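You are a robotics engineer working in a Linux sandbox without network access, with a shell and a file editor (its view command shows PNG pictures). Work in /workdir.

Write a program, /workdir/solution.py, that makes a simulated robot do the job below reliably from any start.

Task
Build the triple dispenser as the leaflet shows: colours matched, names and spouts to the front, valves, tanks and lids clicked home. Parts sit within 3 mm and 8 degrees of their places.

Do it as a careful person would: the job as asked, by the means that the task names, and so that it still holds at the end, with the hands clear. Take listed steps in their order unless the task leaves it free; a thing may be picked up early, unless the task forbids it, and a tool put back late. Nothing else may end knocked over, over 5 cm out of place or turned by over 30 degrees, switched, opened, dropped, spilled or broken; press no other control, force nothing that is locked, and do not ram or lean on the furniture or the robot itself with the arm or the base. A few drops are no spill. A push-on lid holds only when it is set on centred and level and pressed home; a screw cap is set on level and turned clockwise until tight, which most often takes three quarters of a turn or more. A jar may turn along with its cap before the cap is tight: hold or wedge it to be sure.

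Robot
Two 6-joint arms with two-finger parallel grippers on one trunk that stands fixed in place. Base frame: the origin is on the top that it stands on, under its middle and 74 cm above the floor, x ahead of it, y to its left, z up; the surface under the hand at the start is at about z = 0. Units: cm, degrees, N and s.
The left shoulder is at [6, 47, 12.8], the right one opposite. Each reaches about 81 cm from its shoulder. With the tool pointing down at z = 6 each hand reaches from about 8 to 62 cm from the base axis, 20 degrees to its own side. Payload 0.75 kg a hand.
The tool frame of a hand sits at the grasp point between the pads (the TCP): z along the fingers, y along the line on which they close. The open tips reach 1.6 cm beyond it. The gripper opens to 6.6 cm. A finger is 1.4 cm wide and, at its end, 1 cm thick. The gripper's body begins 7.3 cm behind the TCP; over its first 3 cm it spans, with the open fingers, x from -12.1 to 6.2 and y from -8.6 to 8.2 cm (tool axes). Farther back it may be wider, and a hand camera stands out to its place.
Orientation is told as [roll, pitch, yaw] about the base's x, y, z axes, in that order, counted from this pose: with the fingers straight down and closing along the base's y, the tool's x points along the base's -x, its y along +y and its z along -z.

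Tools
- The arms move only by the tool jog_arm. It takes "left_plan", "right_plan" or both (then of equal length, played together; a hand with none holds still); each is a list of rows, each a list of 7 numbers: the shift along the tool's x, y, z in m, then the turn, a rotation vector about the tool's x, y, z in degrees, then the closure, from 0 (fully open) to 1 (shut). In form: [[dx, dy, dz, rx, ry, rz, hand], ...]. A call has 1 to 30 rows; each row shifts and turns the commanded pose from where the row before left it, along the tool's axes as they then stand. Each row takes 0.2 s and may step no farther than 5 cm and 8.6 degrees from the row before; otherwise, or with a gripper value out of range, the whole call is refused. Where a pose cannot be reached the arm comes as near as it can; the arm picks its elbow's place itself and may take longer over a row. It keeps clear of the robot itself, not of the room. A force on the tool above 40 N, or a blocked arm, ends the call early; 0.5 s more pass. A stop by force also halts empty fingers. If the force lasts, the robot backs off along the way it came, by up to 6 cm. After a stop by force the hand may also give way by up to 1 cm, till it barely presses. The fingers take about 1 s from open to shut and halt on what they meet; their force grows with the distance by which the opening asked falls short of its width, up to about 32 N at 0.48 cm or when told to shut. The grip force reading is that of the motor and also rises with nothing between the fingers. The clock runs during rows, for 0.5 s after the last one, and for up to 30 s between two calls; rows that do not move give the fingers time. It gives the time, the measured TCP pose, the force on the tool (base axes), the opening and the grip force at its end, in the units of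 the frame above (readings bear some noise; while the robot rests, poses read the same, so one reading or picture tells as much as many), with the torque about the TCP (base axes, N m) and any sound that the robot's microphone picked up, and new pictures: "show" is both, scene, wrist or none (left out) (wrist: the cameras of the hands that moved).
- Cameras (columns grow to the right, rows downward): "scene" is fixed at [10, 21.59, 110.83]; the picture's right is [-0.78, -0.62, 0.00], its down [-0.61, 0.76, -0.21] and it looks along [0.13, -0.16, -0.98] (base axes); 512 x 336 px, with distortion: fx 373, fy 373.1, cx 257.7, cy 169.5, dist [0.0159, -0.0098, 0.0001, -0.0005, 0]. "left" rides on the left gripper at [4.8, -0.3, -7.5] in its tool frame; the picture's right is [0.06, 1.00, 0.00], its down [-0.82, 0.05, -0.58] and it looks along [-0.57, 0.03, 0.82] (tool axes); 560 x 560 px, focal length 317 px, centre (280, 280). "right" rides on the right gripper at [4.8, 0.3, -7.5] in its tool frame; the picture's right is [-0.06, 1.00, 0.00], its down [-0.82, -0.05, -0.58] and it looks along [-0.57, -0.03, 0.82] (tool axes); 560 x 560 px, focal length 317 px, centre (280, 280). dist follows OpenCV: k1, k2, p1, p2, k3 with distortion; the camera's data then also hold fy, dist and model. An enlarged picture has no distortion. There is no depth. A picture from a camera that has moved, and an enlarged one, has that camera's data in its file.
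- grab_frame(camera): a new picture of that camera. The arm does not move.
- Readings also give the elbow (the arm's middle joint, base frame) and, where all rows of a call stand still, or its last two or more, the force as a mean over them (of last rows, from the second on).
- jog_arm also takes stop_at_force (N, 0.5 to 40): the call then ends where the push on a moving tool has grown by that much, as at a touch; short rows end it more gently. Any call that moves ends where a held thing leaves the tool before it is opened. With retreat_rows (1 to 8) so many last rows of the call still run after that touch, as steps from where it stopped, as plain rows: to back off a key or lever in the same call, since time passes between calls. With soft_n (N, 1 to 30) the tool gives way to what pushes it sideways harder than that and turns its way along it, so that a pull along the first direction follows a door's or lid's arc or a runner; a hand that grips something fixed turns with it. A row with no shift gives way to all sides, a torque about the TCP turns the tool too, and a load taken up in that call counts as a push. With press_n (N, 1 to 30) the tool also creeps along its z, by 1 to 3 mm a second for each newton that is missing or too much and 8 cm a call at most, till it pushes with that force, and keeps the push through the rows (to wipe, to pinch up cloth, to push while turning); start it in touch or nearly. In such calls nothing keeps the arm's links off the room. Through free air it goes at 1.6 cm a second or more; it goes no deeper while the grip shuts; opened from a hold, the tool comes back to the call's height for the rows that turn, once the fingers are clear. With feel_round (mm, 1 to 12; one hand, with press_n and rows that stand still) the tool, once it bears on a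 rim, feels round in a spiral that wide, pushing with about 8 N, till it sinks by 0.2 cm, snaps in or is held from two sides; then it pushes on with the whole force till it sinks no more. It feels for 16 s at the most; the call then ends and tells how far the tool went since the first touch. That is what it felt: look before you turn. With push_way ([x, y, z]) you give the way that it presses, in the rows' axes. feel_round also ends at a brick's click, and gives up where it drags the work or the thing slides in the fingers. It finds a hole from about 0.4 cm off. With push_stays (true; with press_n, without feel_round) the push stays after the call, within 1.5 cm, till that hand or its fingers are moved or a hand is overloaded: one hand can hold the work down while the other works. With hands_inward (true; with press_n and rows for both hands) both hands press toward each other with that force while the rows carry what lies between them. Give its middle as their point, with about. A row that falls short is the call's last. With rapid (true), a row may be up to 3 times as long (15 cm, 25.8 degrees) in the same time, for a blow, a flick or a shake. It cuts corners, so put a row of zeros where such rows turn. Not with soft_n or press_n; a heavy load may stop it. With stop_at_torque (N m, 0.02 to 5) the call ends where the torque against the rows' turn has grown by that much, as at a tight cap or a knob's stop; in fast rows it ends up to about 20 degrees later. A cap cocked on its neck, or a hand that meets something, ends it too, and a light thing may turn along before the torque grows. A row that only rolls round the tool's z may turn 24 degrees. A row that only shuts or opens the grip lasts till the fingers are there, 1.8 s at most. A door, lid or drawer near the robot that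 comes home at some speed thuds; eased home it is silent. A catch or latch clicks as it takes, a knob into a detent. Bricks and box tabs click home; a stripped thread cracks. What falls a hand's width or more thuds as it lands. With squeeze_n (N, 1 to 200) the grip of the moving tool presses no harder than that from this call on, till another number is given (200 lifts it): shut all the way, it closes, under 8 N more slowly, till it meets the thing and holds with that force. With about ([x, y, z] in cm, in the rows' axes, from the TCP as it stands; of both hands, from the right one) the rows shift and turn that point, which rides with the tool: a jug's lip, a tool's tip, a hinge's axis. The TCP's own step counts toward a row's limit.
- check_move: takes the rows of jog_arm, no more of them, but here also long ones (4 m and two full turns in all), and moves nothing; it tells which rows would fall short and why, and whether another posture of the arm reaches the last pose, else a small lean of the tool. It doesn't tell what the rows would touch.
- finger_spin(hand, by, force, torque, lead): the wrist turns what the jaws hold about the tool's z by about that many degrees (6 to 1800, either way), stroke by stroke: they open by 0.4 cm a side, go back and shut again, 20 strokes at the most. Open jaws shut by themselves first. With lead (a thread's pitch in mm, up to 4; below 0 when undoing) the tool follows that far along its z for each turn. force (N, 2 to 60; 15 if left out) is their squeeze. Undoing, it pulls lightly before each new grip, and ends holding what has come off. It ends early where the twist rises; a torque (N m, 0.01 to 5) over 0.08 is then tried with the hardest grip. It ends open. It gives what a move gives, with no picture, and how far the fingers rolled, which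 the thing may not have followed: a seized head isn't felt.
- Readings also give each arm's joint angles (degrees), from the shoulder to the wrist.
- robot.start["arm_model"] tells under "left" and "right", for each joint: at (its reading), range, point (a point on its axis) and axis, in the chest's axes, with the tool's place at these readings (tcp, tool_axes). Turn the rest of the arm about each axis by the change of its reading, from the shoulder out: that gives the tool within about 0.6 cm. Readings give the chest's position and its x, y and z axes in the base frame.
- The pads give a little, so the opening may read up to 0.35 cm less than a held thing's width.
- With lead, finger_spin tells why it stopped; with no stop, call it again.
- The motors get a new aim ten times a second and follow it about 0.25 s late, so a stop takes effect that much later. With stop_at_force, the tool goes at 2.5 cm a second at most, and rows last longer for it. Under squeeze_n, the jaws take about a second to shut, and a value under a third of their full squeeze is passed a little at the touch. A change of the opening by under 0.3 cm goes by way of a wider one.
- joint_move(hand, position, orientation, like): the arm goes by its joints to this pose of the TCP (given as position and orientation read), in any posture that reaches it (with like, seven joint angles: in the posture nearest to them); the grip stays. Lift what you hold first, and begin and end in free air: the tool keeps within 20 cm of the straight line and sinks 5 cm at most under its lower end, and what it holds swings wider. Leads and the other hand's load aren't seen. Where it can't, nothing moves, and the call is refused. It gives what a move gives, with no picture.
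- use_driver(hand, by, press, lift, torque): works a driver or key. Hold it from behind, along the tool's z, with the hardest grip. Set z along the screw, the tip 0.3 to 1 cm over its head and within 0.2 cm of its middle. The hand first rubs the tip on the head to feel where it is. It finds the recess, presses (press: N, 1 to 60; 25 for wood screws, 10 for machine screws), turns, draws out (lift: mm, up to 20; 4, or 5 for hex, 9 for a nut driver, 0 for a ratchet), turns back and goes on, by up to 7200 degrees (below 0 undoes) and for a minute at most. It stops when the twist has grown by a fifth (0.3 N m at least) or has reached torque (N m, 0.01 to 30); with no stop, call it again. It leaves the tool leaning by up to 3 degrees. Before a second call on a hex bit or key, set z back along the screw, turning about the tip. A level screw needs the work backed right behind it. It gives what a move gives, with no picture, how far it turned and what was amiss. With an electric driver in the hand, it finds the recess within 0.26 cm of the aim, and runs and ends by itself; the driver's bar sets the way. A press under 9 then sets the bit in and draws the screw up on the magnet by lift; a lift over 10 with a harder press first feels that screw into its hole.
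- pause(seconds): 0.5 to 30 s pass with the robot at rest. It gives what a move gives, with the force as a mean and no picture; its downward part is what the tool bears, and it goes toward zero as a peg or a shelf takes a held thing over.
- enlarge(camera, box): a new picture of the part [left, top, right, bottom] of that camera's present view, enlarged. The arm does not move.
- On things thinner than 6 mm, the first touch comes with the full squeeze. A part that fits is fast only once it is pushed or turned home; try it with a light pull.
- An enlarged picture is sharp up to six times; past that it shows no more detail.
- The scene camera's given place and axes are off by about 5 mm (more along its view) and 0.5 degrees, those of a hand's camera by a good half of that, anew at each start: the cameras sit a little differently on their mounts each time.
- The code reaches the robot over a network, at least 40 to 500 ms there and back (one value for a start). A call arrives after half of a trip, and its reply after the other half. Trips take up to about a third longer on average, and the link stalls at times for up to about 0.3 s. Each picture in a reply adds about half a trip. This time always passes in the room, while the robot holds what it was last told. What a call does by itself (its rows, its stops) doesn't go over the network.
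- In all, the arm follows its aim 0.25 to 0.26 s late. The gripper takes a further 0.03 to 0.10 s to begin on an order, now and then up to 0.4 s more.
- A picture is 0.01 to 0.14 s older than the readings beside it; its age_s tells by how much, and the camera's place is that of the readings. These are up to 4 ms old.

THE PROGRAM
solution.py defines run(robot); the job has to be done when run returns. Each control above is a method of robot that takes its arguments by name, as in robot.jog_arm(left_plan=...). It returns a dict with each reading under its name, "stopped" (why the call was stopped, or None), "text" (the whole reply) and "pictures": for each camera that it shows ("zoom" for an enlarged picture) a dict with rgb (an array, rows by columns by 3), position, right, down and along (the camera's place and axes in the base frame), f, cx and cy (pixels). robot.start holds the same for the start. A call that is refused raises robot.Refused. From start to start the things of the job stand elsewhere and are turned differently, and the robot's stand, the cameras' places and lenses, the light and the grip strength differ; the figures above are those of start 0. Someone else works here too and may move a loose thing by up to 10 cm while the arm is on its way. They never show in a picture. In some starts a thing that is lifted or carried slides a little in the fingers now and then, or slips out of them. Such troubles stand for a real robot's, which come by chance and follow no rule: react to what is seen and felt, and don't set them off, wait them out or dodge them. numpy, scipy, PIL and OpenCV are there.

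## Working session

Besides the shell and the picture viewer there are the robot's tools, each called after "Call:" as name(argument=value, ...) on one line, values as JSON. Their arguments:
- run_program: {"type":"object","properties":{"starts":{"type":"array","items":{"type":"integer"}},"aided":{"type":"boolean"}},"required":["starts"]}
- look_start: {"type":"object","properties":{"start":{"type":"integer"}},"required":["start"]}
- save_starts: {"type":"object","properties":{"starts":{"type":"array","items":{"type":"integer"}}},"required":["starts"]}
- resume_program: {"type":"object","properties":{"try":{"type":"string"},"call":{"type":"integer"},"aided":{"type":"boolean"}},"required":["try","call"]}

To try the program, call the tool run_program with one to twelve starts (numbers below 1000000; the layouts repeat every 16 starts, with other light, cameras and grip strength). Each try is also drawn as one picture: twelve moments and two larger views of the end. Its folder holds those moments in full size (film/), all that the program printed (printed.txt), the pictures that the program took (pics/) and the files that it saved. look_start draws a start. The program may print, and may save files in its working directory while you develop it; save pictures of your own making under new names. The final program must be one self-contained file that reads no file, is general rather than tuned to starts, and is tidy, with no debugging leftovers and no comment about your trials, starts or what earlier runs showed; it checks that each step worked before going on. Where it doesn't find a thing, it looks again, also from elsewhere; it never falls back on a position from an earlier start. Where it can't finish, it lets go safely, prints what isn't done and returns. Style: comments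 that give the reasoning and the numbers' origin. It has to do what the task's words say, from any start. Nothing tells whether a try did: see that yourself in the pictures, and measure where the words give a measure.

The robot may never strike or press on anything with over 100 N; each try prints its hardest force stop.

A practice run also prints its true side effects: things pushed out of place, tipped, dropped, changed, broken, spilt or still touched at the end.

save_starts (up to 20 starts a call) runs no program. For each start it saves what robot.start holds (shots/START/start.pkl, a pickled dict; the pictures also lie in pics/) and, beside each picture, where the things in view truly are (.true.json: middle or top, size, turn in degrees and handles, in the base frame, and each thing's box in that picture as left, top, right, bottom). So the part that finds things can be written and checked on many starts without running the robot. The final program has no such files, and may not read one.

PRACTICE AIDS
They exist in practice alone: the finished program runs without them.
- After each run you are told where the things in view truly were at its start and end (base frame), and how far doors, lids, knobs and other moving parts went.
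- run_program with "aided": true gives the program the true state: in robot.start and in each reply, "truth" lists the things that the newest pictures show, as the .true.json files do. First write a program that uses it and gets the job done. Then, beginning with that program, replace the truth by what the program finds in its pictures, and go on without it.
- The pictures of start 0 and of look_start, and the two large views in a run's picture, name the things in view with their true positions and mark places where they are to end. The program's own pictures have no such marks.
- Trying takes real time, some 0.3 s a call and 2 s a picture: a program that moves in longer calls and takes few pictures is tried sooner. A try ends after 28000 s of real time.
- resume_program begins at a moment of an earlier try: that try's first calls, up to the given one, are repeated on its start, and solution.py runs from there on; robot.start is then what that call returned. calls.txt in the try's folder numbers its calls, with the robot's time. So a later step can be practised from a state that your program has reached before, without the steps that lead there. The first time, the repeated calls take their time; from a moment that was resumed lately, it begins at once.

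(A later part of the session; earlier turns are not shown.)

```bash
cd /workdir && cat src/30_vision.py
```

```text
# ---------------------------------------------------------------------------
# Vision. A thing's pose is found by moving its model until the model's
# outline lies on the edges of the right colour in the picture.
# ---------------------------------------------------------------------------

def table_colour(pixels):
    """The commonest tint among the lighter pixels: that of the bare table."""
    pixels = pixels[pixels.sum(1) > 180] + 1.0
    tint = np.log(pixels[:, [0, 2]] / pixels[:, [1]])
    middle = np.median(tint, 0)
    for radius in (0.15, 0.08, 0.05, 0.05):
        distance = norm(tint - middle, axis=1)
        near = distance <= max(radius, distance.min())
        middle = np.median(tint[near], 0)
    return np.median(pixels[near], 0)


def likeness(pixels, colour):
    """How much pixels (divided by the table's colour) look like this colour:
    about 0 for the table and 1 for a solid part. Black and white are told by
    ratios of brightness, so that a shadow does not weaken their edges."""
    red, green, blue = np.moveaxis(pixels, -1, 0)
    mean = (red + green + blue) / 3
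    if colour == "black":
        return -np.log(mean + 0.06) / 1.2
    if colour == "white":
        return np.log(np.minimum(np.minimum(red, green), blue) + 0.15) / 0.45
    warm = (red - blue) * 0.707 / (mean + 0.08)
    leafy = (2 * green - red - blue) * 0.408 / (mean + 0.08)
    if colour == "orange":
        return np.clip(warm / 0.6, -0.05, 1.3)
    if colour == "green":
        return np.clip(leafy / 0.42, -0.05, 1.3)
    return np.clip((-warm - 0.1 - np.maximum(leafy, 0)) / 0.62, -0.05, 1.3)


class View:
    """One picture. Its methods take points and poses in the camera's axes."""

    def __init__(self, picture, white):
        self.image = (picture["rgb"] / white).astype(np.float32)
        self.size = np.array(self.image.shape[1::-1])
        self.f = picture["f"]
        self.centre = np.array([picture["cx"], picture["cy"]]) - 0.5

    def pixels(self, points):
        return self.centre + self.f * points[..., :2] / np.maximum(points[..., 2:], 0.3)

    def rays(self, pixels):
        return np.concatenate([(pixels - self.centre) / self.f, np.ones(pixels.shape[:-1] + (1,))], -1)

    def inside(self, pixels, border=4):
        return ((pixels > border) & (pixels < self.size - 1 - border)).all(-1)

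    def sample(self, pixels):
        flat = pixels.reshape(len(pixels), -1, 2).astype(np.float32)
        values = cv2.remap(self.image, flat[..., 0], flat[..., 1], cv2.INTER_LINEAR,
                           borderMode=cv2.BORDER_REPLICATE)
        return values.reshape(pixels.shape[:-1] + (3,))

    def cast(self, scene, pixels):
        """Which of the scene's (solid, pose) each pixel shows (-1: none), and at what depth."""
        rays, depth, which = self.rays(pixels), np.full(len(pixels), np.inf), np.full(len(pixels), -1)
        for index, (solid, pose) in enumerate(scene):
            corners = apply(pose, solid.corners)
            if corners[:, 2].max() < 0.3:
                continue
            hull = self.pixels(corners)
            near = np.flatnonzero(((pixels > hull.min(0)) & (pixels < hull.max(0))).all(1))
            if len(near):
                normals = solid.planes[:, :3] @ pose[:3, :3].T
                slope = rays[near] @ normals.T + 1e-12
                reach = (normals @ pose[:3, 3] - solid.planes[:, 3]) / slope
                enter = np.where(slope < 0, reach, 0).max(1)
                leave = np.where(slope > 0, reach, np.inf).min(1)
                hit = (enter < leave) & (enter < depth[near])
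                depth[near[hit]], which[near[hit]] = enter[hit], index
        return which, depth

    def mask(self, scene, grow=0):
        mask = np.zeros(self.image.shape[:2], np.uint8)
        for solid, pose in scene:
            corners = apply(pose, solid.corners)
            if corners[:, 2].min() > 0.3:
                hull = cv2.convexHull(np.round(self.pixels(corners) * 8).astype(np.int32))
                cv2.fillConvexPoly(mask, hull, 1, shift=3)
        return (cv2.dilate(mask, np.ones((2 * grow + 1,) * 2, np.uint8)) if grow else mask) > 0

    def align(self, solids, pose, others, reach):
        """Slides a model up to `reach` pixels to where its colours stand out
        most from what surrounds it. Gives the new pose and that contrast."""
        drawn = self.mask([(solid, pose) for solid in solids if solid.colour])
        if not drawn.any():
            return pose, 0.0
        x, y, width, height = cv2.boundingRect(drawn.astype(np.uint8))
        room = reach + 6
        window = np.s_[max(y - room, 0):y + height + room, max(x - room, 0):x + width + room]
        free, total = ~self.mask(others)[window], 0.0
        for colour in {solid.colour for solid in solids} - {None}:
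            shape = self.mask([(solid, pose) for solid in solids if solid.colour == colour and not solid.hole])
            shape = (shape & ~self.mask([(solid, pose) for solid in solids if solid.hole]))[window].astype(np.float32)
            pattern = shape - cv2.GaussianBlur(shape, (0, 0), 3)
            like = likeness(self.image[window], colour).clip(0, 1.3)
            detail = cv2.copyMakeBorder((like - cv2.GaussianBlur(like, (0, 0), 8)) * free, *[reach] * 4, cv2.BORDER_CONSTANT)
            total = total + cv2.matchTemplate(detail, pattern, cv2.TM_CCORR) / (np.abs(pattern).sum() + 30)
        _, contrast, _, place = cv2.minMaxLoc(total)
        middle = np.array([x + width / 2, y + height / 2])
        return frame(rotation=swing(self.rays(middle), self.rays(middle + place - reach))) @ pose, contrast

    def outline(self, solid, pose, step):
        """Points every `step` pixels round a solid's outline: in its own axes,
        in the picture, and the outward directions there."""
        corners = apply(pose, solid.corners)
        if corners[:, 2].min() < 1:
            return np.zeros((0, 3)), np.zeros((0, 2)), np.zeros((0, 2))
        flat = self.pixels(corners)
        a = cv2.convexHull(flat.astype(np.float32), returnPoints=False)[:, 0]
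        b = np.roll(a, -1)
        sides = flat[b] - flat[a]
        lengths = norm(sides, axis=1) + 1e-9
        ends = np.r_[0, np.cumsum(lengths)]
        along = np.arange(step / 2, ends[-1], step)
        k = np.searchsorted(ends, along) - 1
        a, b, share = a[k], b[k], ((along - ends[k]) / lengths[k])[:, None]
        pixels = flat[a] + share * sides[k]
        normals = sides[k, ::-1] * (1, -1) / lengths[k, None]
        normals *= np.sign(((pixels - flat.mean(0)) * normals).sum(1))[:, None]
        share = share * corners[a, 2:] / (share * corners[a, 2:] + (1 - share) * corners[b, 2:])
        return solid.corners[a] * (1 - share) + solid.corners[b] * share, pixels, normals

    def edges(self, pixels, normals, colour, reach):
        """Looks up to `reach` pixels along each normal for the step out of this
        colour. Gives the edge's offset, its strength and the brightness beyond."""
        steps = np.arange(-reach - 4, reach + 4.1, 0.5)
        sideways = np.array([-1.5, 0, 1.5])[:, None] * (normals[:, ::-1] * (1, -1))[:, None, None]
        line = self.sample(pixels[:, None, None] + steps[:, None, None] * normals[:, None, None] + sideways).mean(2)
        total = np.cumsum(likeness(line, colour), 1)
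        k, rows = np.arange(8, len(steps) - 8), np.arange(len(pixels))
        strength = (total[:, k - 1] - total[:, k - 6] - total[:, k + 5] + total[:, k]) / 5
        best = np.argmax(np.minimum(strength, 0.4 + 0.3 * strength) * (1 - 0.5 * (steps[k] / reach) ** 2), 1)
        # The share of each pixel that has the inner colour places the edge to a fraction of a pixel.
        around = line[rows[:, None], k[best, None] + np.arange(-7, 8)]
        inner, outer = around[:, 1:4].mean(1), around[:, -4:-1].mean(1)
        contrast = inner - outer
        share = np.einsum("nkc,nc->nk", around[:, 3:-3] - outer[:, None], contrast)
        share = np.clip(share / ((contrast ** 2).sum(1, keepdims=True) + 1e-9), 0, 1)
        return steps[k[best]] + (share.sum(1) - 4.5) / 2, strength[rows, best], outer.mean(1)


class Fit:
    """A model fitted to a view.

    `pose` and `cov` say where the solids are expected in the camera's axes and
    how surely (as a twist in the solids' own axes); `others` are the (solid,
    pose) that may hide them. Afterwards `pose` and `cov` include what the
    picture shows, `seen` counts the outline points that ought to be visible
    and `support` is the share of them that lie on an edge."""

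    # Neighbouring edge points share their errors, so each counts as worse than it is.
    EDGE_SIGMA = 1.3
    WEAKEST_EDGE = 0.14

    def __init__(self, view, solids, pose, cov, others=(), reaches=(14, 8, 4, 3), step=5):
        self.view, self.solids, self.others, self.step = view, solids, list(others), step
        prior, change = np.linalg.inv(cov), np.zeros(6)
        self.pose, self.information = pose, np.zeros((6, 6))
        for reach in reaches:
            points, targets, normals = self.measure(reach)
            for width in (reach, 0.6 * reach, 0.35 * reach, 0.35 * reach):
                error, slopes = self.errors(points, targets, normals)
                weights = 1 / (1 + (error / width) ** 2) ** 2 / max(self.EDGE_SIGMA, 0.35 * reach) ** 2
                self.information = slopes.T @ (slopes * weights[:, None])
                change -= np.linalg.solve(self.information + prior, slopes.T @ (weights * error) + prior @ change)
                self.pose = pose @ twist(change)
        self.on_edge = np.abs(self.errors(points, targets, normals)[0]) < 1.3
        self.targets = targets
        self.cov = np.linalg.inv(self.information + prior)
        self.change = change
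        self.surprise = float(np.sqrt(change @ prior @ change))
        self.hits = int(self.on_edge.sum())
        self.support = self.hits / max(self.seen, 1)

    def measure(self, reach):
        view = self.view
        drawn = [(k, s) for k, s in enumerate(self.solids) if s.colour]
        outlines = [view.outline(solid, self.pose, self.step) for _, solid in drawn]
        owner = np.concatenate([np.full(len(o[0]), k) for (k, _), o in zip(drawn, outlines)]).astype(int)
        points, pixels, normals = (np.concatenate(column) for column in zip(*outlines))
        scene = [(solid, self.pose) for solid in self.solids] + self.others
        colours = np.array([solid.colour or "" for solid, _ in scene] + [""])
        colour, hole = colours[owner], np.array([s.hole for s in self.solids])[owner]
        # A point counts if nothing lies before it, and its own colour does not go on beyond it.
        own = len(self.solids)
        within = view.cast(scene, pixels - 0.7 * normals)[0]
        beyond, behind = view.cast(scene, pixels + 3 * normals)
        open_beyond = (colours[beyond] != colour) & ((beyond < own) | (behind > apply(self.pose, points)[:, 2] - 0.6))
        visible = (within < own) & (colours[within] == colour) & (hole | open_beyond) & view.inside(pixels)
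        self.seen = int(visible.sum())
        normals = np.where(hole[:, None], -normals, normals)
        found, offsets = np.zeros(len(points), bool), np.zeros(len(points))
        for name in set(colour[visible]):
            k = np.flatnonzero(visible & (colour == name))
            offsets[k], strength, outside = view.edges(pixels[k], normals[k], name, reach)
            # Where black lies beyond, the edge is a finger's and not the thing's.
            found[k] = (strength > self.WEAKEST_EDGE) & (outside > 0.2)
        return points[found], (pixels + offsets[:, None] * normals)[found], normals[found]

    def errors(self, points, targets, normals):
        """The points' distances from their edges, and how these change with a twist."""
        seen = apply(self.pose, points)
        depth = np.maximum(seen[:, 2:], 0.3)
        slope = np.c_[normals, -(normals * seen[:, :2]).sum(1, keepdims=True) / depth] * self.view.f / depth
        slope = slope @ self.pose[:3, :3]
        error = ((self.view.pixels(seen) - targets) * normals).sum(1)
        return error, np.c_[slope, np.radians(np.cross(points, slope))]
```

```bash
cd /workdir && cat src/40_arm.py
```

```text
# ---------------------------------------------------------------------------
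# The arms. Joints: waist, shoulder, elbow, forearm roll, wrist pitch, tool
# roll. Link lengths and ranges are those of robot.start["arm_model"].
# ---------------------------------------------------------------------------

SHOULDERS = {"left": np.array([6.0, 47.0, 12.8]), "right": np.array([6.0, -47.0, 12.8])}
UPPER_ARM, FOREARM, HAND = np.array([6.0, 0.0, 30.0]), 30.0, 19.97
JOINT_AXES = (2, 1, 1, 2, 1, 2)
DOWN = frame(rotation=np.diag([-1.0, 1.0, -1.0]))    # the tool at roll = pitch = yaw = 0


class Trouble(Exception):
    """A step did not go as meant, and may be tried again."""


def links(q, side):
    """The frame of each joint after it has turned, and last the tool's."""
    pose, frames = frame(SHOULDERS[side]), []
    offsets = (0, 0, 0), (0, 0, 0), UPPER_ARM, (0, 0, FOREARM), (0, 0, 0), (0, 0, 0)
    for angle, axis, offset in zip(q, JOINT_AXES, offsets):
        pose = pose @ frame(offset, rot(np.eye(3)[axis] * angle))
        frames.append(pose)
    return frames + [pose @ shift(z=HAND)]


def forward(q, side):
    return links(q, side)[-1]


def jacobian(q, side):
    """The tool's twist, in its own axes, for a degree of each joint."""
    *joints, tool = links(q, side)
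    return np.array([adjoint(inv(tool) @ joint)[:, 3 + axis] for joint, axis in zip(joints, JOINT_AXES)]).T


def inverse(pose, side):
    """The joint angles for a tool pose, elbow up, or None beyond the reach."""
    x, y, z = pose[:3, 3] - HAND * pose[:3, 2] - SHOULDERS[side]
    upper, span = norm(UPPER_ARM), norm((x, y, z))
    bend = (span ** 2 - upper ** 2 - FOREARM ** 2) / (2 * upper * FOREARM)
    if abs(bend) >= 1:
        return None
    bend, crook = np.arccos(bend), np.arctan2(UPPER_ARM[0], UPPER_ARM[2])
    lean = np.arctan2(np.hypot(x, y), z) - np.arctan2(FOREARM * np.sin(bend), upper + FOREARM * np.cos(bend))
    arm = np.degrees([np.arctan2(y, x), lean - crook, bend + crook])
    rest = (rot((0, 0, arm[0])) @ rot((0, arm[1] + arm[2], 0))).T @ pose[:3, :3]
    return np.r_[arm, np.degrees([np.arctan2(rest[1, 2], rest[0, 2]), np.arccos(np.clip(rest[2, 2], -1, 1)),
                                  np.arctan2(rest[2, 1], -rest[2, 0])])]


def picture_pose(picture):
    axes = np.c_[picture["right"], picture["down"], picture["along"]]
    return frame(picture["position"], Rotation.from_matrix(axes).as_matrix())


def read_pose(reading, side):
    turned = Rotation.from_euler("xyz", reading[side + "_orientation"], degrees=True)
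    return frame(reading[side + "_position"], turned.as_matrix()) @ DOWN


class Calibration:
    """A Kalman filter for what the readings do not tell: the dispenser's place
    (x, y, z, heading) and, for each arm, the offsets of its joints, their
    momentary play and how its camera sits on the hand."""

    BASE = slice(0, 4)
    OFFSETS = {"left": slice(4, 10), "right": slice(22, 28)}
    PLAY = {"left": slice(10, 16), "right": slice(28, 34)}
    MOUNT = {"left": slice(16, 22), "right": slice(34, 40)}
    PLAY_SIGMA = np.array([0.1, 0.12, 0.12, 0.2, 0.2, 0.2])

    def __init__(self):
        # Most of the 2 to 6 degrees that a hand is off come from its wrist.
        arm = [1.0, 1.0, 1.0, 2.8, 2.0, 2.5, *self.PLAY_SIGMA, 0.25, 0.25, 0.35, 0.3, 0.3, 0.3]
        self.state, self.cov = np.zeros(40), spread(3, 3, 0.2, 3, *arm, *arm)

    def base(self):
        return shift(*self.state[:3]) @ turn(z=self.state[3])

    def offsets(self, side):
        return self.state[self.OFFSETS[side]] + self.state[self.PLAY[side]]

    def moved(self, side, travel):
        """The play of a joint is partly forgotten as the arm moves."""
        keep = np.ones(40)
        keep[self.PLAY[side]] = np.exp(-(np.abs(travel) + 0.3 * np.abs(travel).max()) / 25 - 0.01)
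        self.state *= keep
        self.cov *= np.outer(keep, keep)
        self.cov[self.PLAY[side], self.PLAY[side]] += np.diag((1 - keep[self.PLAY[side]] ** 2) * self.PLAY_SIGMA ** 2)

    def update(self, expect, fit, own):
        """Takes in a fit. `expect()` gives the pose that the state predicts for
        it and how that changes with the state; `own` is the covariance of what
        the state does not cover."""
        weight = fit.information @ np.linalg.inv(np.eye(6) + own @ fit.information)
        before = self.state.copy()
        for _ in range(3):
            pose, slopes = expect()
            gain = self.cov @ slopes.T @ np.linalg.solve(np.eye(6) + weight @ slopes @ self.cov @ slopes.T, weight)
            self.state = before + gain @ (untwist(inv(pose) @ fit.pose) + slopes @ (self.state - before))
        self.cov -= gain @ slopes @ self.cov
        self.cov = (self.cov + self.cov.T) / 2


class Arm:
    """One arm. Poses are true ones, as far as the calibration knows them; `q`
    are the joint angles as read and `command` those that the motors aim at."""

    # Weight keeps each joint this far from its aim, before it is measured.
    SAG = np.array([0.0, -0.45, -0.1, 0.0, 0.0, 0.0])
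    # Torque for a degree between aim and joint, in N cm, from presses on the table.
    STIFFNESS = np.array([300.0, 700.0, 550.0, 150.0, 110.0, 40.0])

    def __init__(self, robot, side, calibration):
        self.robot, self.side, self.calibration = robot, side, calibration
        self.q, self.closure, self.heard = inverse(read_pose(robot.start, side), side), 0.0, []
        self.take(robot.start)
        self.sag, self.way = self.SAG.copy(), np.zeros(6)
        self.command = self.q + self.sag
        self.nominal_mount = inv(read_pose(robot.start, side)) @ picture_pose(robot.start["pictures"][side])

    def take(self, reply):
        self.reply, self.opening = reply, reply[self.side + "_grip_width"]
        self.force = np.array(reply.get(self.side + "_mean force") or reply[self.side + "_contact_force"])
        self.heard += [sound.strip() for sound in (reply.get("heard") or "").split(",") if sound]
        self.is_read_at(read_pose(reply, self.side))

    def is_read_at(self, pose):
        travel = wrap(inverse(pose, self.side) - self.q)
        self.calibration.moved(self.side, travel)
        self.q = self.q + travel

    def true_joints(self):
        return self.q + self.calibration.offsets(self.side)

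    def pose(self):
        return forward(self.true_joints(), self.side)

    def mount(self):
        return self.nominal_mount @ twist(self.calibration.state[Calibration.MOUNT[self.side]])

    def camera(self):
        return self.pose() @ self.mount()

    def joints_for(self, pose):
        q = inverse(pose, self.side)
        if q is None:
            raise Trouble(f"the {self.side} hand does not reach that far")
        return q - self.calibration.offsets(self.side)

    def band(self, q):
        """How far friction keeps each joint behind its aim; the shoulder's grows with its load."""
        reach = norm((forward(q, self.side)[:3, 3] - SHOULDERS[self.side])[:2])
        return np.array([0.06, 0.35 + 0.0165 * reach, 0.48, 0.14, 0.26, 0.17])

    def rows(self, commands, pace=1.0):
        """Rows that lead the aim through these joint angles, evenly in each
        joint; at pace 1 they are nine tenths of the longest allowed."""
        rows, last = [], self.command
        for command in commands:
            count = 1
            while True:
                poses = [forward(last + (command - last) * k / count, self.side) for k in range(count + 1)]
                steps = np.array([untwist(inv(a) @ b) for a, b in zip(poses, poses[1:])])
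                size = max(norm(steps[:, :3], axis=1).max() / 4.5, norm(steps[:, 3:], axis=1).max() / 7.7,
                           np.abs(command - last).max() / count / 10) / pace
                if size <= 1:
                    break
                count = max(count + 1, int(count * size))
            rows += [[*step[:3] / 100, *step[3:], self.closure] for step in steps]
            last = command
        self.command = last
        return rows

    def send(self, rows, **options):
        """Plays rows. If they are cut short, the aim is somewhere near the
        tool, and the next moves will show just where."""
        for first in range(0, len(rows), 30):
            plan = [[float(value) for value in row] for row in rows[first:first + 30]]
            self.take(self.robot.jog_arm(**{self.side + "_plan": plan}, **options))
            if self.reply["stopped"]:
                self.sag, self.way = self.SAG.copy(), np.zeros(6)
                self.command = self.q + self.sag
                raise Trouble(f"the {self.side} arm was stopped: {self.reply['stopped']}")

    def still(self, count=1):
        return [[0, 0, 0, 0, 0, 0, self.closure]] * count

    def follow(self, waypoints, pace=1.0, learn=1.0, load=np.zeros(6)):
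        """Moves through joint waypoints, leading each joint by its friction
        and by the turn that makes it bear `load` (N cm)."""
        commands, last, start = [], self.q, self.q
        for q in waypoints:
            self.way = np.where(np.abs(q - last) > 0.03, np.sign(q - last), self.way)
            self.way[1:3] = np.where(np.abs(load[1:3]) > 0, np.sign(load[1:3]), self.way[1:3])
            lead = self.way * self.band(q) + load / self.STIFFNESS
            commands.append(q + self.sag + lead)
            last = q
        self.send(self.rows(commands, pace) + self.still(2))
        # A joint that has moved lies at the edge of its band, which shows its sag.
        # One that should have moved and has not needs more lead.
        shows = (np.abs(self.q - start) > 0.12) | ((last - self.q) * self.way > 0.03)
        self.sag = self.sag + learn * np.where(shows, last - self.q, 0)

    def line(self, goal, pace=0.6):
        """Moves the tool straight to a pose."""
        start = self.pose()
        change = untwist(inv(start) @ goal)
        count = int(max(norm(change[:3]) / (4.2 * pace), norm(change[3:]) / (7 * pace))) + 1
        self.follow([self.joints_for(start @ twist(change * k / count)) for k in range(1, count + 1)])

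    def steer(self, goal, point, press=0.0, learn=0.7):
        """A short step to a pose, most exact for the sideways place of `point`
        (tool axes), pushing down there with `press` N. Pressing by joint
        torques keeps the push vertical; an aim below the work would wind up
        the soft wrist and lever the column over."""
        pose = self.pose()
        slopes = adjoint(frame(-pose[:3, :3] @ point, pose[:3, :3])) @ jacobian(self.true_joints(), self.side)
        error = np.r_[apply(goal, point) - apply(pose, point), rotvec(goal @ inv(pose))]
        weights = 1 / np.array([0.02, 0.02, 0.1, 0.4, 0.4, 0.3])
        # Shoulder and elbow have wide bands, so they rather rest than turn back by a little.
        free = np.ones(6, bool)
        for _ in range(3):
            step = np.zeros(6)
            step[free] = np.linalg.lstsq(slopes[:, free] * weights[:, None], error * weights, rcond=None)[0]
            free &= ~((step * self.way < 0) & (np.abs(step) < (0, 0.5, 0.3, 0, 0, 0)))
        self.follow([self.q + step], learn=learn, load=-press * np.degrees(slopes[2]))

    def grip(self, opening):
        self.closure = float(np.clip(1 - opening / 6.6, 0, 1))
        self.send(self.still(3))
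```

```bash
cd /workdir && cat src/50_eye.py src/60_plan.py
```

```text
# ---------------------------------------------------------------------------
# The hand cameras, tied to the calibration.
# ---------------------------------------------------------------------------

# What no model of a fixed thing gets right: shifts and turns of its fit.
MODEL_ERROR = spread(0.025, 0.025, 0.04, 0.15, 0.15, 0.08)


class Eye:
    """The camera on an arm's hand, with its latest picture."""

    def __init__(self, arm):
        self.arm, self.calibration = arm, arm.calibration
        picture = arm.robot.start["pictures"][arm.side]
        # The fingers fill the sides of a picture from row 205 down; the table shows above them.
        self.white = table_colour(picture["rgb"][:200].reshape(-1, 3))
        self.view = View(picture, self.white)
        self.find_mount()

    def look(self):
        picture = self.arm.robot.grab_frame(camera=self.arm.side)["pictures"][self.arm.side]
        self.arm.is_read_at(picture_pose(picture) @ inv(self.arm.nominal_mount))
        self.view = View(picture, self.white)

    def zoom(self, point, radius):
        """An enlarged view of a ball round a point."""
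        seen = apply(inv(self.arm.camera()), point)
        half = np.clip(self.view.f * radius / max(seen[2], 1), self.view.size[0] / 12, self.view.size[0] / 2 - 1)
        middle = np.clip(self.view.pixels(seen), half, self.view.size - half)
        box = [int(round(value)) for value in (*(middle - half), *(middle + half))]
        return View(self.arm.robot.enlarge(camera=self.arm.side, box=box)["pictures"]["zoom"], self.white)

    def find_mount(self):
        """The fingers' outline tells how the camera really sits on the hand."""
        rows = Calibration.MOUNT[self.arm.side]

        def expect():
            slopes = np.zeros((6, 40))
            slopes[:, rows] = -adjoint(self.arm.mount())
            return inv(self.arm.mount()), slopes

        pose, slopes = expect()
        fit = Fit(self.view, finger_solids(self.arm.opening), pose, slopes @ self.calibration.cov @ slopes.T,
                  reaches=(30, 22, 12, 6, 3, 3), step=3)
        if fit.support > 0.8:
            self.calibration.update(expect, fit, spread(0.02, 0.02, 0.03, 0.05, 0.05, 0.05))

    def fingers(self, margin=0.12):
        return [(solid, inv(self.arm.mount())) for solid in finger_solids(self.arm.opening, margin)]

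    def scene(self, things):
        """These things as (solid, pose) in the camera's axes."""
        to_camera = inv(self.arm.camera())
        return [(solid, to_camera @ thing.pose) for thing in things for solid in thing.solids]

    def carried(self, part):
        """The same for a part in this hand, whose pose is in the tool's axes."""
        return [(solid, inv(self.arm.mount()) @ part.pose) for solid in part.solids] if part else []

    def expectation(self, pose, on_base):
        """A function that predicts where the camera sees a pose, given in the
        dispenser's axes or the robot's, and how that depends on the calibration."""
        side = self.arm.side

        def expect():
            slopes = np.zeros((6, 40))
            world = self.calibration.base() @ pose if on_base else pose
            if on_base:
                slopes[:, Calibration.BASE] = adjoint(inv(world) @ frame(self.calibration.state[:3]))[:, [0, 1, 2, 5]]
            joints = -adjoint(inv(world) @ self.arm.pose()) @ jacobian(self.arm.true_joints(), side)
            slopes[:, Calibration.OFFSETS[side]] = slopes[:, Calibration.PLAY[side]] = joints
            slopes[:, Calibration.MOUNT[side]] = -adjoint(inv(world) @ self.arm.camera())
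            return inv(self.arm.camera()) @ world, slopes

        return expect

    def fit(self, solids, expect, own, others, view=None, start=None):
        """Fits solids near where they are expected, searching as far as that is in doubt."""
        view = view or self.view
        pose, slopes = expect()
        cov = 2 * slopes @ self.calibration.cov @ slopes.T + own
        corners = np.concatenate([solid.corners for solid in solids if solid.colour])
        seen = apply(pose, corners)
        corners = corners[view.inside(view.pixels(seen), -40) & (seen[:, 2] > 1)]
        doubt = 0.0
        for change in np.linalg.cholesky(cov).T:
            moved = view.pixels(apply(pose @ twist(change), corners)) - view.pixels(apply(pose, corners))
            doubt += (moved ** 2).sum(1).mean() if len(corners) else 0
        reach = int(np.clip(2.5 * doubt ** 0.5, 5, 60))
        if start is None:
            start = view.align(solids, pose, others, reach)[0] if reach > 9 else pose
        return Fit(view, solids, start, cov, others, reaches=(min(reach, 14), min(reach, 8), 5, 3, 3))

    def find_dispenser(self):
        """Searches the picture, redrawn as from above, for the three coloured
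        pairs of rims. Gives a score (near 3 for a clear view), pose and colour order."""
        per_cm, best = 2.5, (0.0, None, None)
        steps = np.arange(-34, 34, 1 / per_cm)
        across = np.abs(np.arange(-10, 11)) / per_cm
        for yaw in range(-24, 25, 4):
            ahead = shift(34, 0, 0) @ turn(z=yaw)
            columns = dict.fromkeys(COLOURS, 0.0)
            for x, z, (a, b) in ((0, DECK + 0.66, (2.5, 2.5)), (SLOT_X, FLOOR + 0.81, (0.9, 2.9))):
                grid = np.stack(np.meshgrid(steps + x, steps, [z], indexing="ij"), -1)[:, :, 0]
                pixels = self.view.pixels(apply(inv(self.arm.camera()) @ ahead, grid))
                above = self.view.sample(pixels)
                off_rim = np.maximum(across[:, None] - a, across - b)
                near, far = np.exp(-(off_rim / 0.4) ** 2), np.exp(-off_rim ** 2)
                for colour in COLOURS:
                    like = likeness(above, colour).clip(0, 1) * self.view.inside(pixels)
                    rim = cv2.filter2D(like, -1, near / near.sum() - far / far.sum())
                    columns[colour] = columns[colour] + np.sqrt(cv2.dilate(rim, None).clip(0))
            for order in itertools.permutations(COLOURS):
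                total = sum(np.roll(columns[colour], round(k * PITCH * per_cm), 1) for colour, k in zip(order, (-1, 0, 1)))
                _, score, _, (j, i) = cv2.minMaxLoc(cv2.GaussianBlur(total, (0, 0), 1))
                if score > best[0]:
                    best = score, ahead @ shift(steps[i], steps[j]), order
        return best

    def leaflet_scores(self, poses):
        """For each pose, how much whiter the picture is inside the sheet's edges than outside."""
        across, up = np.linspace(-20, 20, 24), np.linspace(1, 20, 8)
        white = likeness(cv2.GaussianBlur(self.view.image, (0, 0), 1), "white").clip(0, 1.2)
        white[self.view.mask(self.fingers(0.4))] = np.nan
        sides = []
        for inset in (0.6, -0.6):
            edge = [(inset, y, 0) for y in across] + [(x, y, 0) for x in up for y in both(21 - inset)]
            edge = np.c_[apply(turn(y=-60), edge), np.ones(len(edge))]
            pixels = self.view.pixels((edge @ (inv(self.arm.camera()) @ poses).transpose(0, 2, 1))[..., :3])
            columns, rows = np.moveaxis(np.round(pixels).astype(int).clip(0, self.view.size - 1), -1, 0)
            sides.append(np.where(self.view.inside(pixels), white[rows, columns], np.nan))
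        return np.nansum((sides[0] - sides[1]).clip(-0.4, 0.4), 1)

    def spot(self, known):
        """The loose parts in the picture. `known` things are looked past."""
        view, camera = self.view, self.arm.camera()
        others = self.scene(known) + self.fingers()
        rays = view.rays(np.stack(np.meshgrid(*map(np.arange, view.size)), -1)) @ camera[:3, :3].T
        ground = camera[:3, 3] + rays * (camera[2, 3] - 2) / np.maximum(-rays[..., 2:], 0.01)
        # Past 60 degrees from the vertical, things hide each other and their places are too unsure.
        free = (-rays[..., 2] > 0.5 * norm(rays, axis=2)) & (np.abs(ground[..., :2] - (38, 0)) < (36, 70)).all(2)
        free &= ~view.mask(others, grow=2)
        smooth, found = cv2.GaussianBlur(view.image, (0, 0), 1), []
        for colour in (*COLOURS, "black", "white"):
            like = likeness(smooth, colour)
            if colour == "white":
                like = like - cv2.morphologyEx(like, cv2.MORPH_OPEN, np.ones((25, 25), np.uint8))
            patches = (like > (0.55 if colour == "black" else 0.25)) & free
            for contour in cv2.findContours(patches.astype(np.uint8), cv2.RETR_EXTERNAL, cv2.CHAIN_APPROX_NONE)[0]:
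                contour = contour if colour in COLOURS else cv2.convexHull(contour)
                if cv2.contourArea(contour) > 50:
                    blob = cv2.drawContours(np.zeros(free.shape, np.uint8), [contour], 0, 1, -1) > 0
                    match = self.identify(blob & free, colour, float(np.median(like[blob])), free, others)
                    if match:
                        found.append(match)
                        free &= ~view.mask(self.scene([match]))
        return found

    def identify(self, blob, colour, depth_of_colour, free, others):
        """Tries each kind of part on a patch of colour. Gives the part that fits best, if any does."""
        view, camera, best = self.view, self.arm.camera(), (0, None)
        # The table shows through a tank, which leaves it little more than half the colour.
        kinds = ["tank"] * (depth_of_colour < 0.9) + ["plate", "valve", "lid"] * (depth_of_colour > 0.6)
        kinds = {"white": ["strainer"], "black": ["seal"]}.get(colour, kinds)
        target = np.argwhere(blob).mean(0)[::-1]

        def on_table(pixel, height):
            ray = camera[:3, :3] @ view.rays(pixel)
            return (camera[:3, 3] - ray * (camera[2, 3] - height) / ray[2]) * (1, 1, 0)

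        for kind in kinds:
            trials = []
            for yaw in range(0, {"plate": 180, "valve": 90}.get(kind, 1), 15):
                part = Thing(kind, colour, turn(z=yaw))
                height = part.middle()[2]
                part.pose[:3, 3] = on_table(target, height)
                for _ in range(3):
                    shape = view.mask(self.scene([part])[:1]) & free
                    moments = cv2.moments(shape.astype(np.uint8))
                    middle = np.array([moments["m10"], moments["m01"]]) / moments["m00"] if shape.any() else target
                    part.pose[:3, 3] += on_table(target, height) - on_table(middle, height)
                trials.append(((shape & blob).sum() / (shape | blob).sum(), part))
            overlap, part = max(trials, key=lambda trial: trial[0])
            if overlap > 0.5:
                fit = self.fit(part.solids, self.expectation(part.pose, False), spread(0.4, 0.4, 0.05, 0.3, 0.3, 8), others)
                part.pose, part.evidence = camera @ fit.pose, fit.hits * fit.support * overlap ** 2
                score = overlap + fit.support
                if fit.support > 0.6 and fit.hits > 6 and score > best[0]:
                    best = score, part
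        return best[1]

    def read_front(self, part, others):
        """Looks closely for a plate's name or a valve's spout. If the picture
        tells, turns the part's pose so that they face its front and returns True."""
        if part.kind == "plate" and abs(self.facing(part)) < 0.33:
            return False
        view = self.zoom(part.middle(), 6)
        others = self.scene(others) + self.fingers()
        fit = self.fit(part.solids, self.expectation(part.pose, False), spread(0.15, 0.15, 0.05, 0.3, 0.3, 3), others, view)
        if fit.support < 0.6:
            return False

        def visible(points, pose):
            """The pixels of those of the points that nothing hides."""
            seen = apply(pose, points)
            pixels = view.pixels(seen)
            depth = view.cast([(solid, pose) for solid in part.solids[:2]] + others, pixels)[1]
            return pixels[view.inside(pixels) & (depth > seen[:, 2] - 0.1)]

        if part.kind == "plate":
            away = 0 if self.facing(part) > 0 else 180
            grid = [(-0.7, y, z) for y in np.linspace(-1.6, 1.6, 50) for z in np.linspace(1.1, 1.9, 12)]
            pixels = visible(grid, fit.pose @ turn(z=away))
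            if len(pixels) < len(grid) / 2:
                return False
            # White letters lift the colour's weakest channel well above that of the bare face.
            weakest = view.sample(pixels[:, None]).min(2)
            lettered = (weakest > 1.5 * np.percentile(weakest, 20) + 0.03).mean()
            part.dbg = lettered, view, pixels
            if 0.03 < lettered < 0.1:
                return False
            yaw = away if lettered >= 0.1 else away + 180
        else:
            # Polished metal mirrors light and dark in streaks, where the table is even.
            light = np.log(cv2.GaussianBlur(view.image.mean(2), (0, 0), 1.5) + 0.1)
            streaks = np.hypot(*np.gradient(light)) * view.f / fit.pose[2, 3]
            grid = [(x, y, 1.5) for x in np.linspace(-4.6, -3, 16) for y in np.linspace(-0.4, 0.4, 7)]
            shares = []
            for yaw in range(0, 360, 90):
                columns, rows = visible(grid, fit.pose @ turn(z=yaw)).astype(int).T
                shares.append((streaks[rows, columns] > 1.0).mean() if len(rows) > 25 else np.nan)
            shares = np.array(shares)
            part.dbg = shares, view, np.zeros((0, 2))
            if (shares > 0.35).sum() != 1 or (shares > 0.2).sum() != 1:
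                return False
            yaw = 90 * np.nanargmax(shares)
        part.pose, part.front_known = part.pose @ turn(z=yaw), True
        return True

    def facing(self, part):
        """The cosine between a part's front and the way to the camera."""
        way = self.arm.camera()[:3, 3] - part.middle()
        return -part.pose[:3, 0] @ way / norm(way)


# ---------------------------------------------------------------------------
# Planning: where a hand fits, how it takes a part, and the way there.
# ---------------------------------------------------------------------------

TIP = 1.6          # the finger tips reach this far beyond the TCP


@functools.cache
def hand_points(opening):
    """Points all over the hand, in the tool's axes; the sizes come from the
    task's description and from pictures of the other hand."""
    def skin(xs, ys, zs, spacing):
        grid = np.stack(np.meshgrid(*[np.linspace(a, b, int(abs(b - a) / spacing) + 2) for a, b in (xs, ys, zs)]), -1)
        keep = np.ones(grid.shape[:3], bool)
        keep[1:-1, 1:-1, 1:-1] = False
        return grid[keep]

    points = [skin(both(2.5), both(8.5), (-10.4, -7.4), 2.2),          # finger rail
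              skin((4, 6.3), both(1.2), (-9.7, -7.4), 2),              # camera
              skin((-12.5, -6.5), both(2.7), (-14.5, -9.6), 2.5),      # block opposite the camera
              skin((-4.3, 3.5), both(3.5), (-23, -10.4), 3)]           # wrist
    for z in np.r_[np.arange(TIP, -2, -0.6), -3, -3.9, -4.7, -5.6, -6.5]:
        half, outer = (np.interp(-z, (-TIP, 1.5, 3, 3.9, 4.7, 7), sizes)
                       for sizes in ((0.7, 1.35, 2.1, 3, 3.1, 2.1), (1, 1.5, 2.1, 2.7, 3, 3)))
        points.append([(x, side * (opening / 2 + y), z) for x in (-half, 0, half) for y in (0.1, outer) for side in (-1, 1)])
    return np.concatenate(points)


class Room:
    """The things that an arm has to keep clear of."""

    FAR = 4.0

    def __init__(self, things):
        self.solids = []
        for thing in things:
            for solid in thing.solids:
                corners, normals = apply(thing.pose, solid.corners), solid.planes[:, :3] @ thing.pose[:3, :3].T
                self.solids.append((corners.min(0), corners.max(0), normals, solid.planes[:, 3] - normals @ thing.pose[:3, 3]))
        self.low, self.high = (np.array([solid[k] for solid in self.solids]) for k in (0, 1))

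    def distance(self, points, radius=0.0):
        """How near balls round these points come to any thing, up to FAR."""
        least, margin = self.FAR, self.FAR + radius
        for k in np.flatnonzero(((points.max(0) > self.low - margin) & (points.min(0) < self.high + margin)).all(1)):
            low, high, normals, offsets = self.solids[k]
            near = points[((points > low - margin) & (points < high + margin)).all(1)]
            if len(near):
                least = min(least, (near @ normals.T + offsets).max(1).min() - radius)
        return least

    def clearance(self, q, side, points):
        """The least distance of the arm, with these points on its tool, from
        any thing, and the height of the lowest of the points."""
        _, shoulder, elbow, wrist, _, _, tool = links(q, side)
        points = apply(tool, points)
        limbs = np.r_[np.linspace(shoulder[:3, 3], elbow[:3, 3], 7)[4:], np.linspace(elbow[:3, 3], wrist[:3, 3], 8)]
        return min(self.distance(points), self.distance(limbs, 3.5)), points[:, 2].min()


def posture_cost(q):
    """How awkward a posture is, or infinity outside the range that is used:
    the joints' limits less a margin, with elbow and wrist kept well bent."""
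    if q is None or (q < (-120, -90, 27, -110, 20, -169)).any() or (q > (120, 66, 165, 110, 120, 169)).any():
        return np.inf
    return max(0, 48 - q[2]) / 12 + max(0, 40 - q[4]) / 15 + max(0, abs(q[5]) - 150) / 15


def lifted(pose, height, side):
    """The joints that hold the tool this much higher. Where that is out of
    reach, the hand leans back towards its shoulder just as far as needed."""
    outward = (pose[:3, 3] - SHOULDERS[side]) * (1, 1, 0)
    axis = np.cross(outward, (0, 0, 1)) / norm(outward)
    for lean in range(0, 64, 4):
        q = inverse(frame(pose[:3, 3] + (0, 0, height), rot(axis * lean) @ pose[:3, :3]), side)
        if q is not None and q[2] > 24 and q[4] < 123:
            return q
    return None


# Carried things pass over the tallest loose part (8 cm), wherever it may have been moved.
CRUISE = 9.5


def find_path(room, side, start, goal, points):
    """Joint waypoints from one pose to another: straight up, across, straight
    down. The crossing is at the lowest height that leaves room all round."""
    ends = []
    for pose in (start, goal):
        needed = min(room.clearance(inverse(pose, side), side, points)[0] - 0.25, 0.6)
        ladder = []
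        for height in np.arange(0, 32, 1.5):
            q = lifted(pose, height, side)
            if q is None or (ladder and np.abs(q - ladder[-1][0]).max() > 40):
                break
            gap, lowest = room.clearance(q, side, points)
            if gap < needed:
                break
            ladder.append((q, lowest))
        ends.append(ladder)
    for level in np.arange(CRUISE, 34, 2.0):
        rungs = [next((k for k, (_, lowest) in enumerate(ladder) if lowest >= level), len(ladder) - 1) for ladder in ends]
        up, down = ([q for q, _ in ladder[:k + 1]] for ladder, k in zip(ends, rungs))
        if up and down:
            across = np.linspace(up[-1], down[-1], int(np.abs(down[-1] - up[-1]) @ (0.5, 0.5, 0.4, 0.2, 0.2, 0.1)) + 2)
            if all(gap > 1.8 and lowest > CRUISE - 1 for gap, lowest in (room.clearance(q, side, points) for q in across)):
                return up[:0:-2][::-1] + down[:0:-2] + down[:1]
    return None


# How each kind of part is taken: its width between the fingers, the opening on
# the way down, how far behind the tips it is pinched and how high the tips are
# on it. The tips stay above the rim or the tank that the part goes into.
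Hold = collections.namedtuple("Hold", "width opening depth height")
HOLDS = {"plate": Hold(1.4, 4.2, 0.65, 1.1), "valve": Hold(4.6, 6.6, 1.0, 1.2), "seal": Hold(2.6, 4.8, 0.35, 0.22),
         "tank": Hold(4.8, 6.6, 1.2, 5.3), "strainer": Hold(4.7, 6.6, 0.45, 2.08), "lid": Hold(5.4, 6.6, 0.8, 0.55)}
# A plate is taken by its faces and a valve by its sides, clear of its push bar.
GRASP_YAWS = {"plate": (90, 270), "valve": (0, 180)}
TILTS = (0, -8, 8, -16, 16, -24, 24, -32, 32, -40)
HOVER = 4.0        # a hand waits this far above a place to look at it

Move = collections.namedtuple("Move", "cost side grasp goal")


def grasp(kind, yaw, tilt):
    """The tool's pose in the part's axes; the hand tilts about the closing line."""
    hold = HOLDS[kind]
    height = hold.height + hold.depth * np.cos(np.radians(tilt)) + 0.7 * abs(np.sin(np.radians(tilt)))
    return shift(z=height) @ turn(z=yaw) @ turn(y=tilt) @ DOWN @ shift(z=hold.depth - TIP)


def station_cost(room, side, pose, opening):
    """The cost of bringing the hand straight down to a pose."""
    postures = [inverse(shift(z=height) @ pose, side) for height in (0, HOVER / 2, HOVER)]
    cost = max(map(posture_cost, postures))
    if cost < np.inf:
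        gaps, lowest = zip(*(room.clearance(q, side, hand_points(opening)) for q in postures))
        body = apply(pose, hand_points(opening)[hand_points(opening)[:, 2] < -2.5])
        gap = min(*gaps, body[:, 2].min() - 0.6)
        cost += 2.5 * max(0, 1.3 - gap) if gap > 0.15 and lowest[0] > -0.1 else np.inf
    return cost


def best_move(room, part, pose, goal, sides=tuple(SHOULDERS), view_cost=lambda side, tool: 0.0):
    """The best way for one hand to take a part from a pose to a goal. A round
    part may be taken, and set down, with the hand turned any way."""
    hold, best = HOLDS[part.kind], Move(np.inf, None, None, None)
    groups = [[yaw] for yaw in GRASP_YAWS[part.kind]] if part.kind in GRASP_YAWS else [range(0, 360, 15)]
    for tilt, side, yaws in itertools.product(TILTS, sides, groups):
        cost = abs(tilt) / 12
        if cost >= best.cost:
            break
        options = [grasp(part.kind, yaw, tilt) for yaw in yaws]
        if all(posture_cost(inverse(goal @ option, side)) == np.inf for option in options):
            continue
        taking = [station_cost(room, side, pose @ option, hold.opening) + turn_cost(pose @ option, side) for option in options]
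        if cost + min(taking) < best.cost:
            setting = [station_cost(room, side, goal @ option, min(hold.width + 1, 6.6)) for option in options]
            setting = [value + view_cost(side, goal @ option) + turn_cost(goal @ option, side) if value < np.inf else value
                       for value, option in zip(setting, options)]
            cost += min(taking) + min(setting)
            if cost < best.cost:
                taken, set_down = options[np.argmin(taking)], options[np.argmin(setting)]
                best = Move(cost, side, taken, goal @ set_down @ inv(taken))
    return best


def turn_cost(tool, side):
    """Other things being equal, the camera faces the shoulder, so the wrist turns least."""
    outward = (tool[:3, 3] - SHOULDERS[side])[:2]
    return 0.15 * (1 + tool[:2, 0] @ outward / norm(outward))
```

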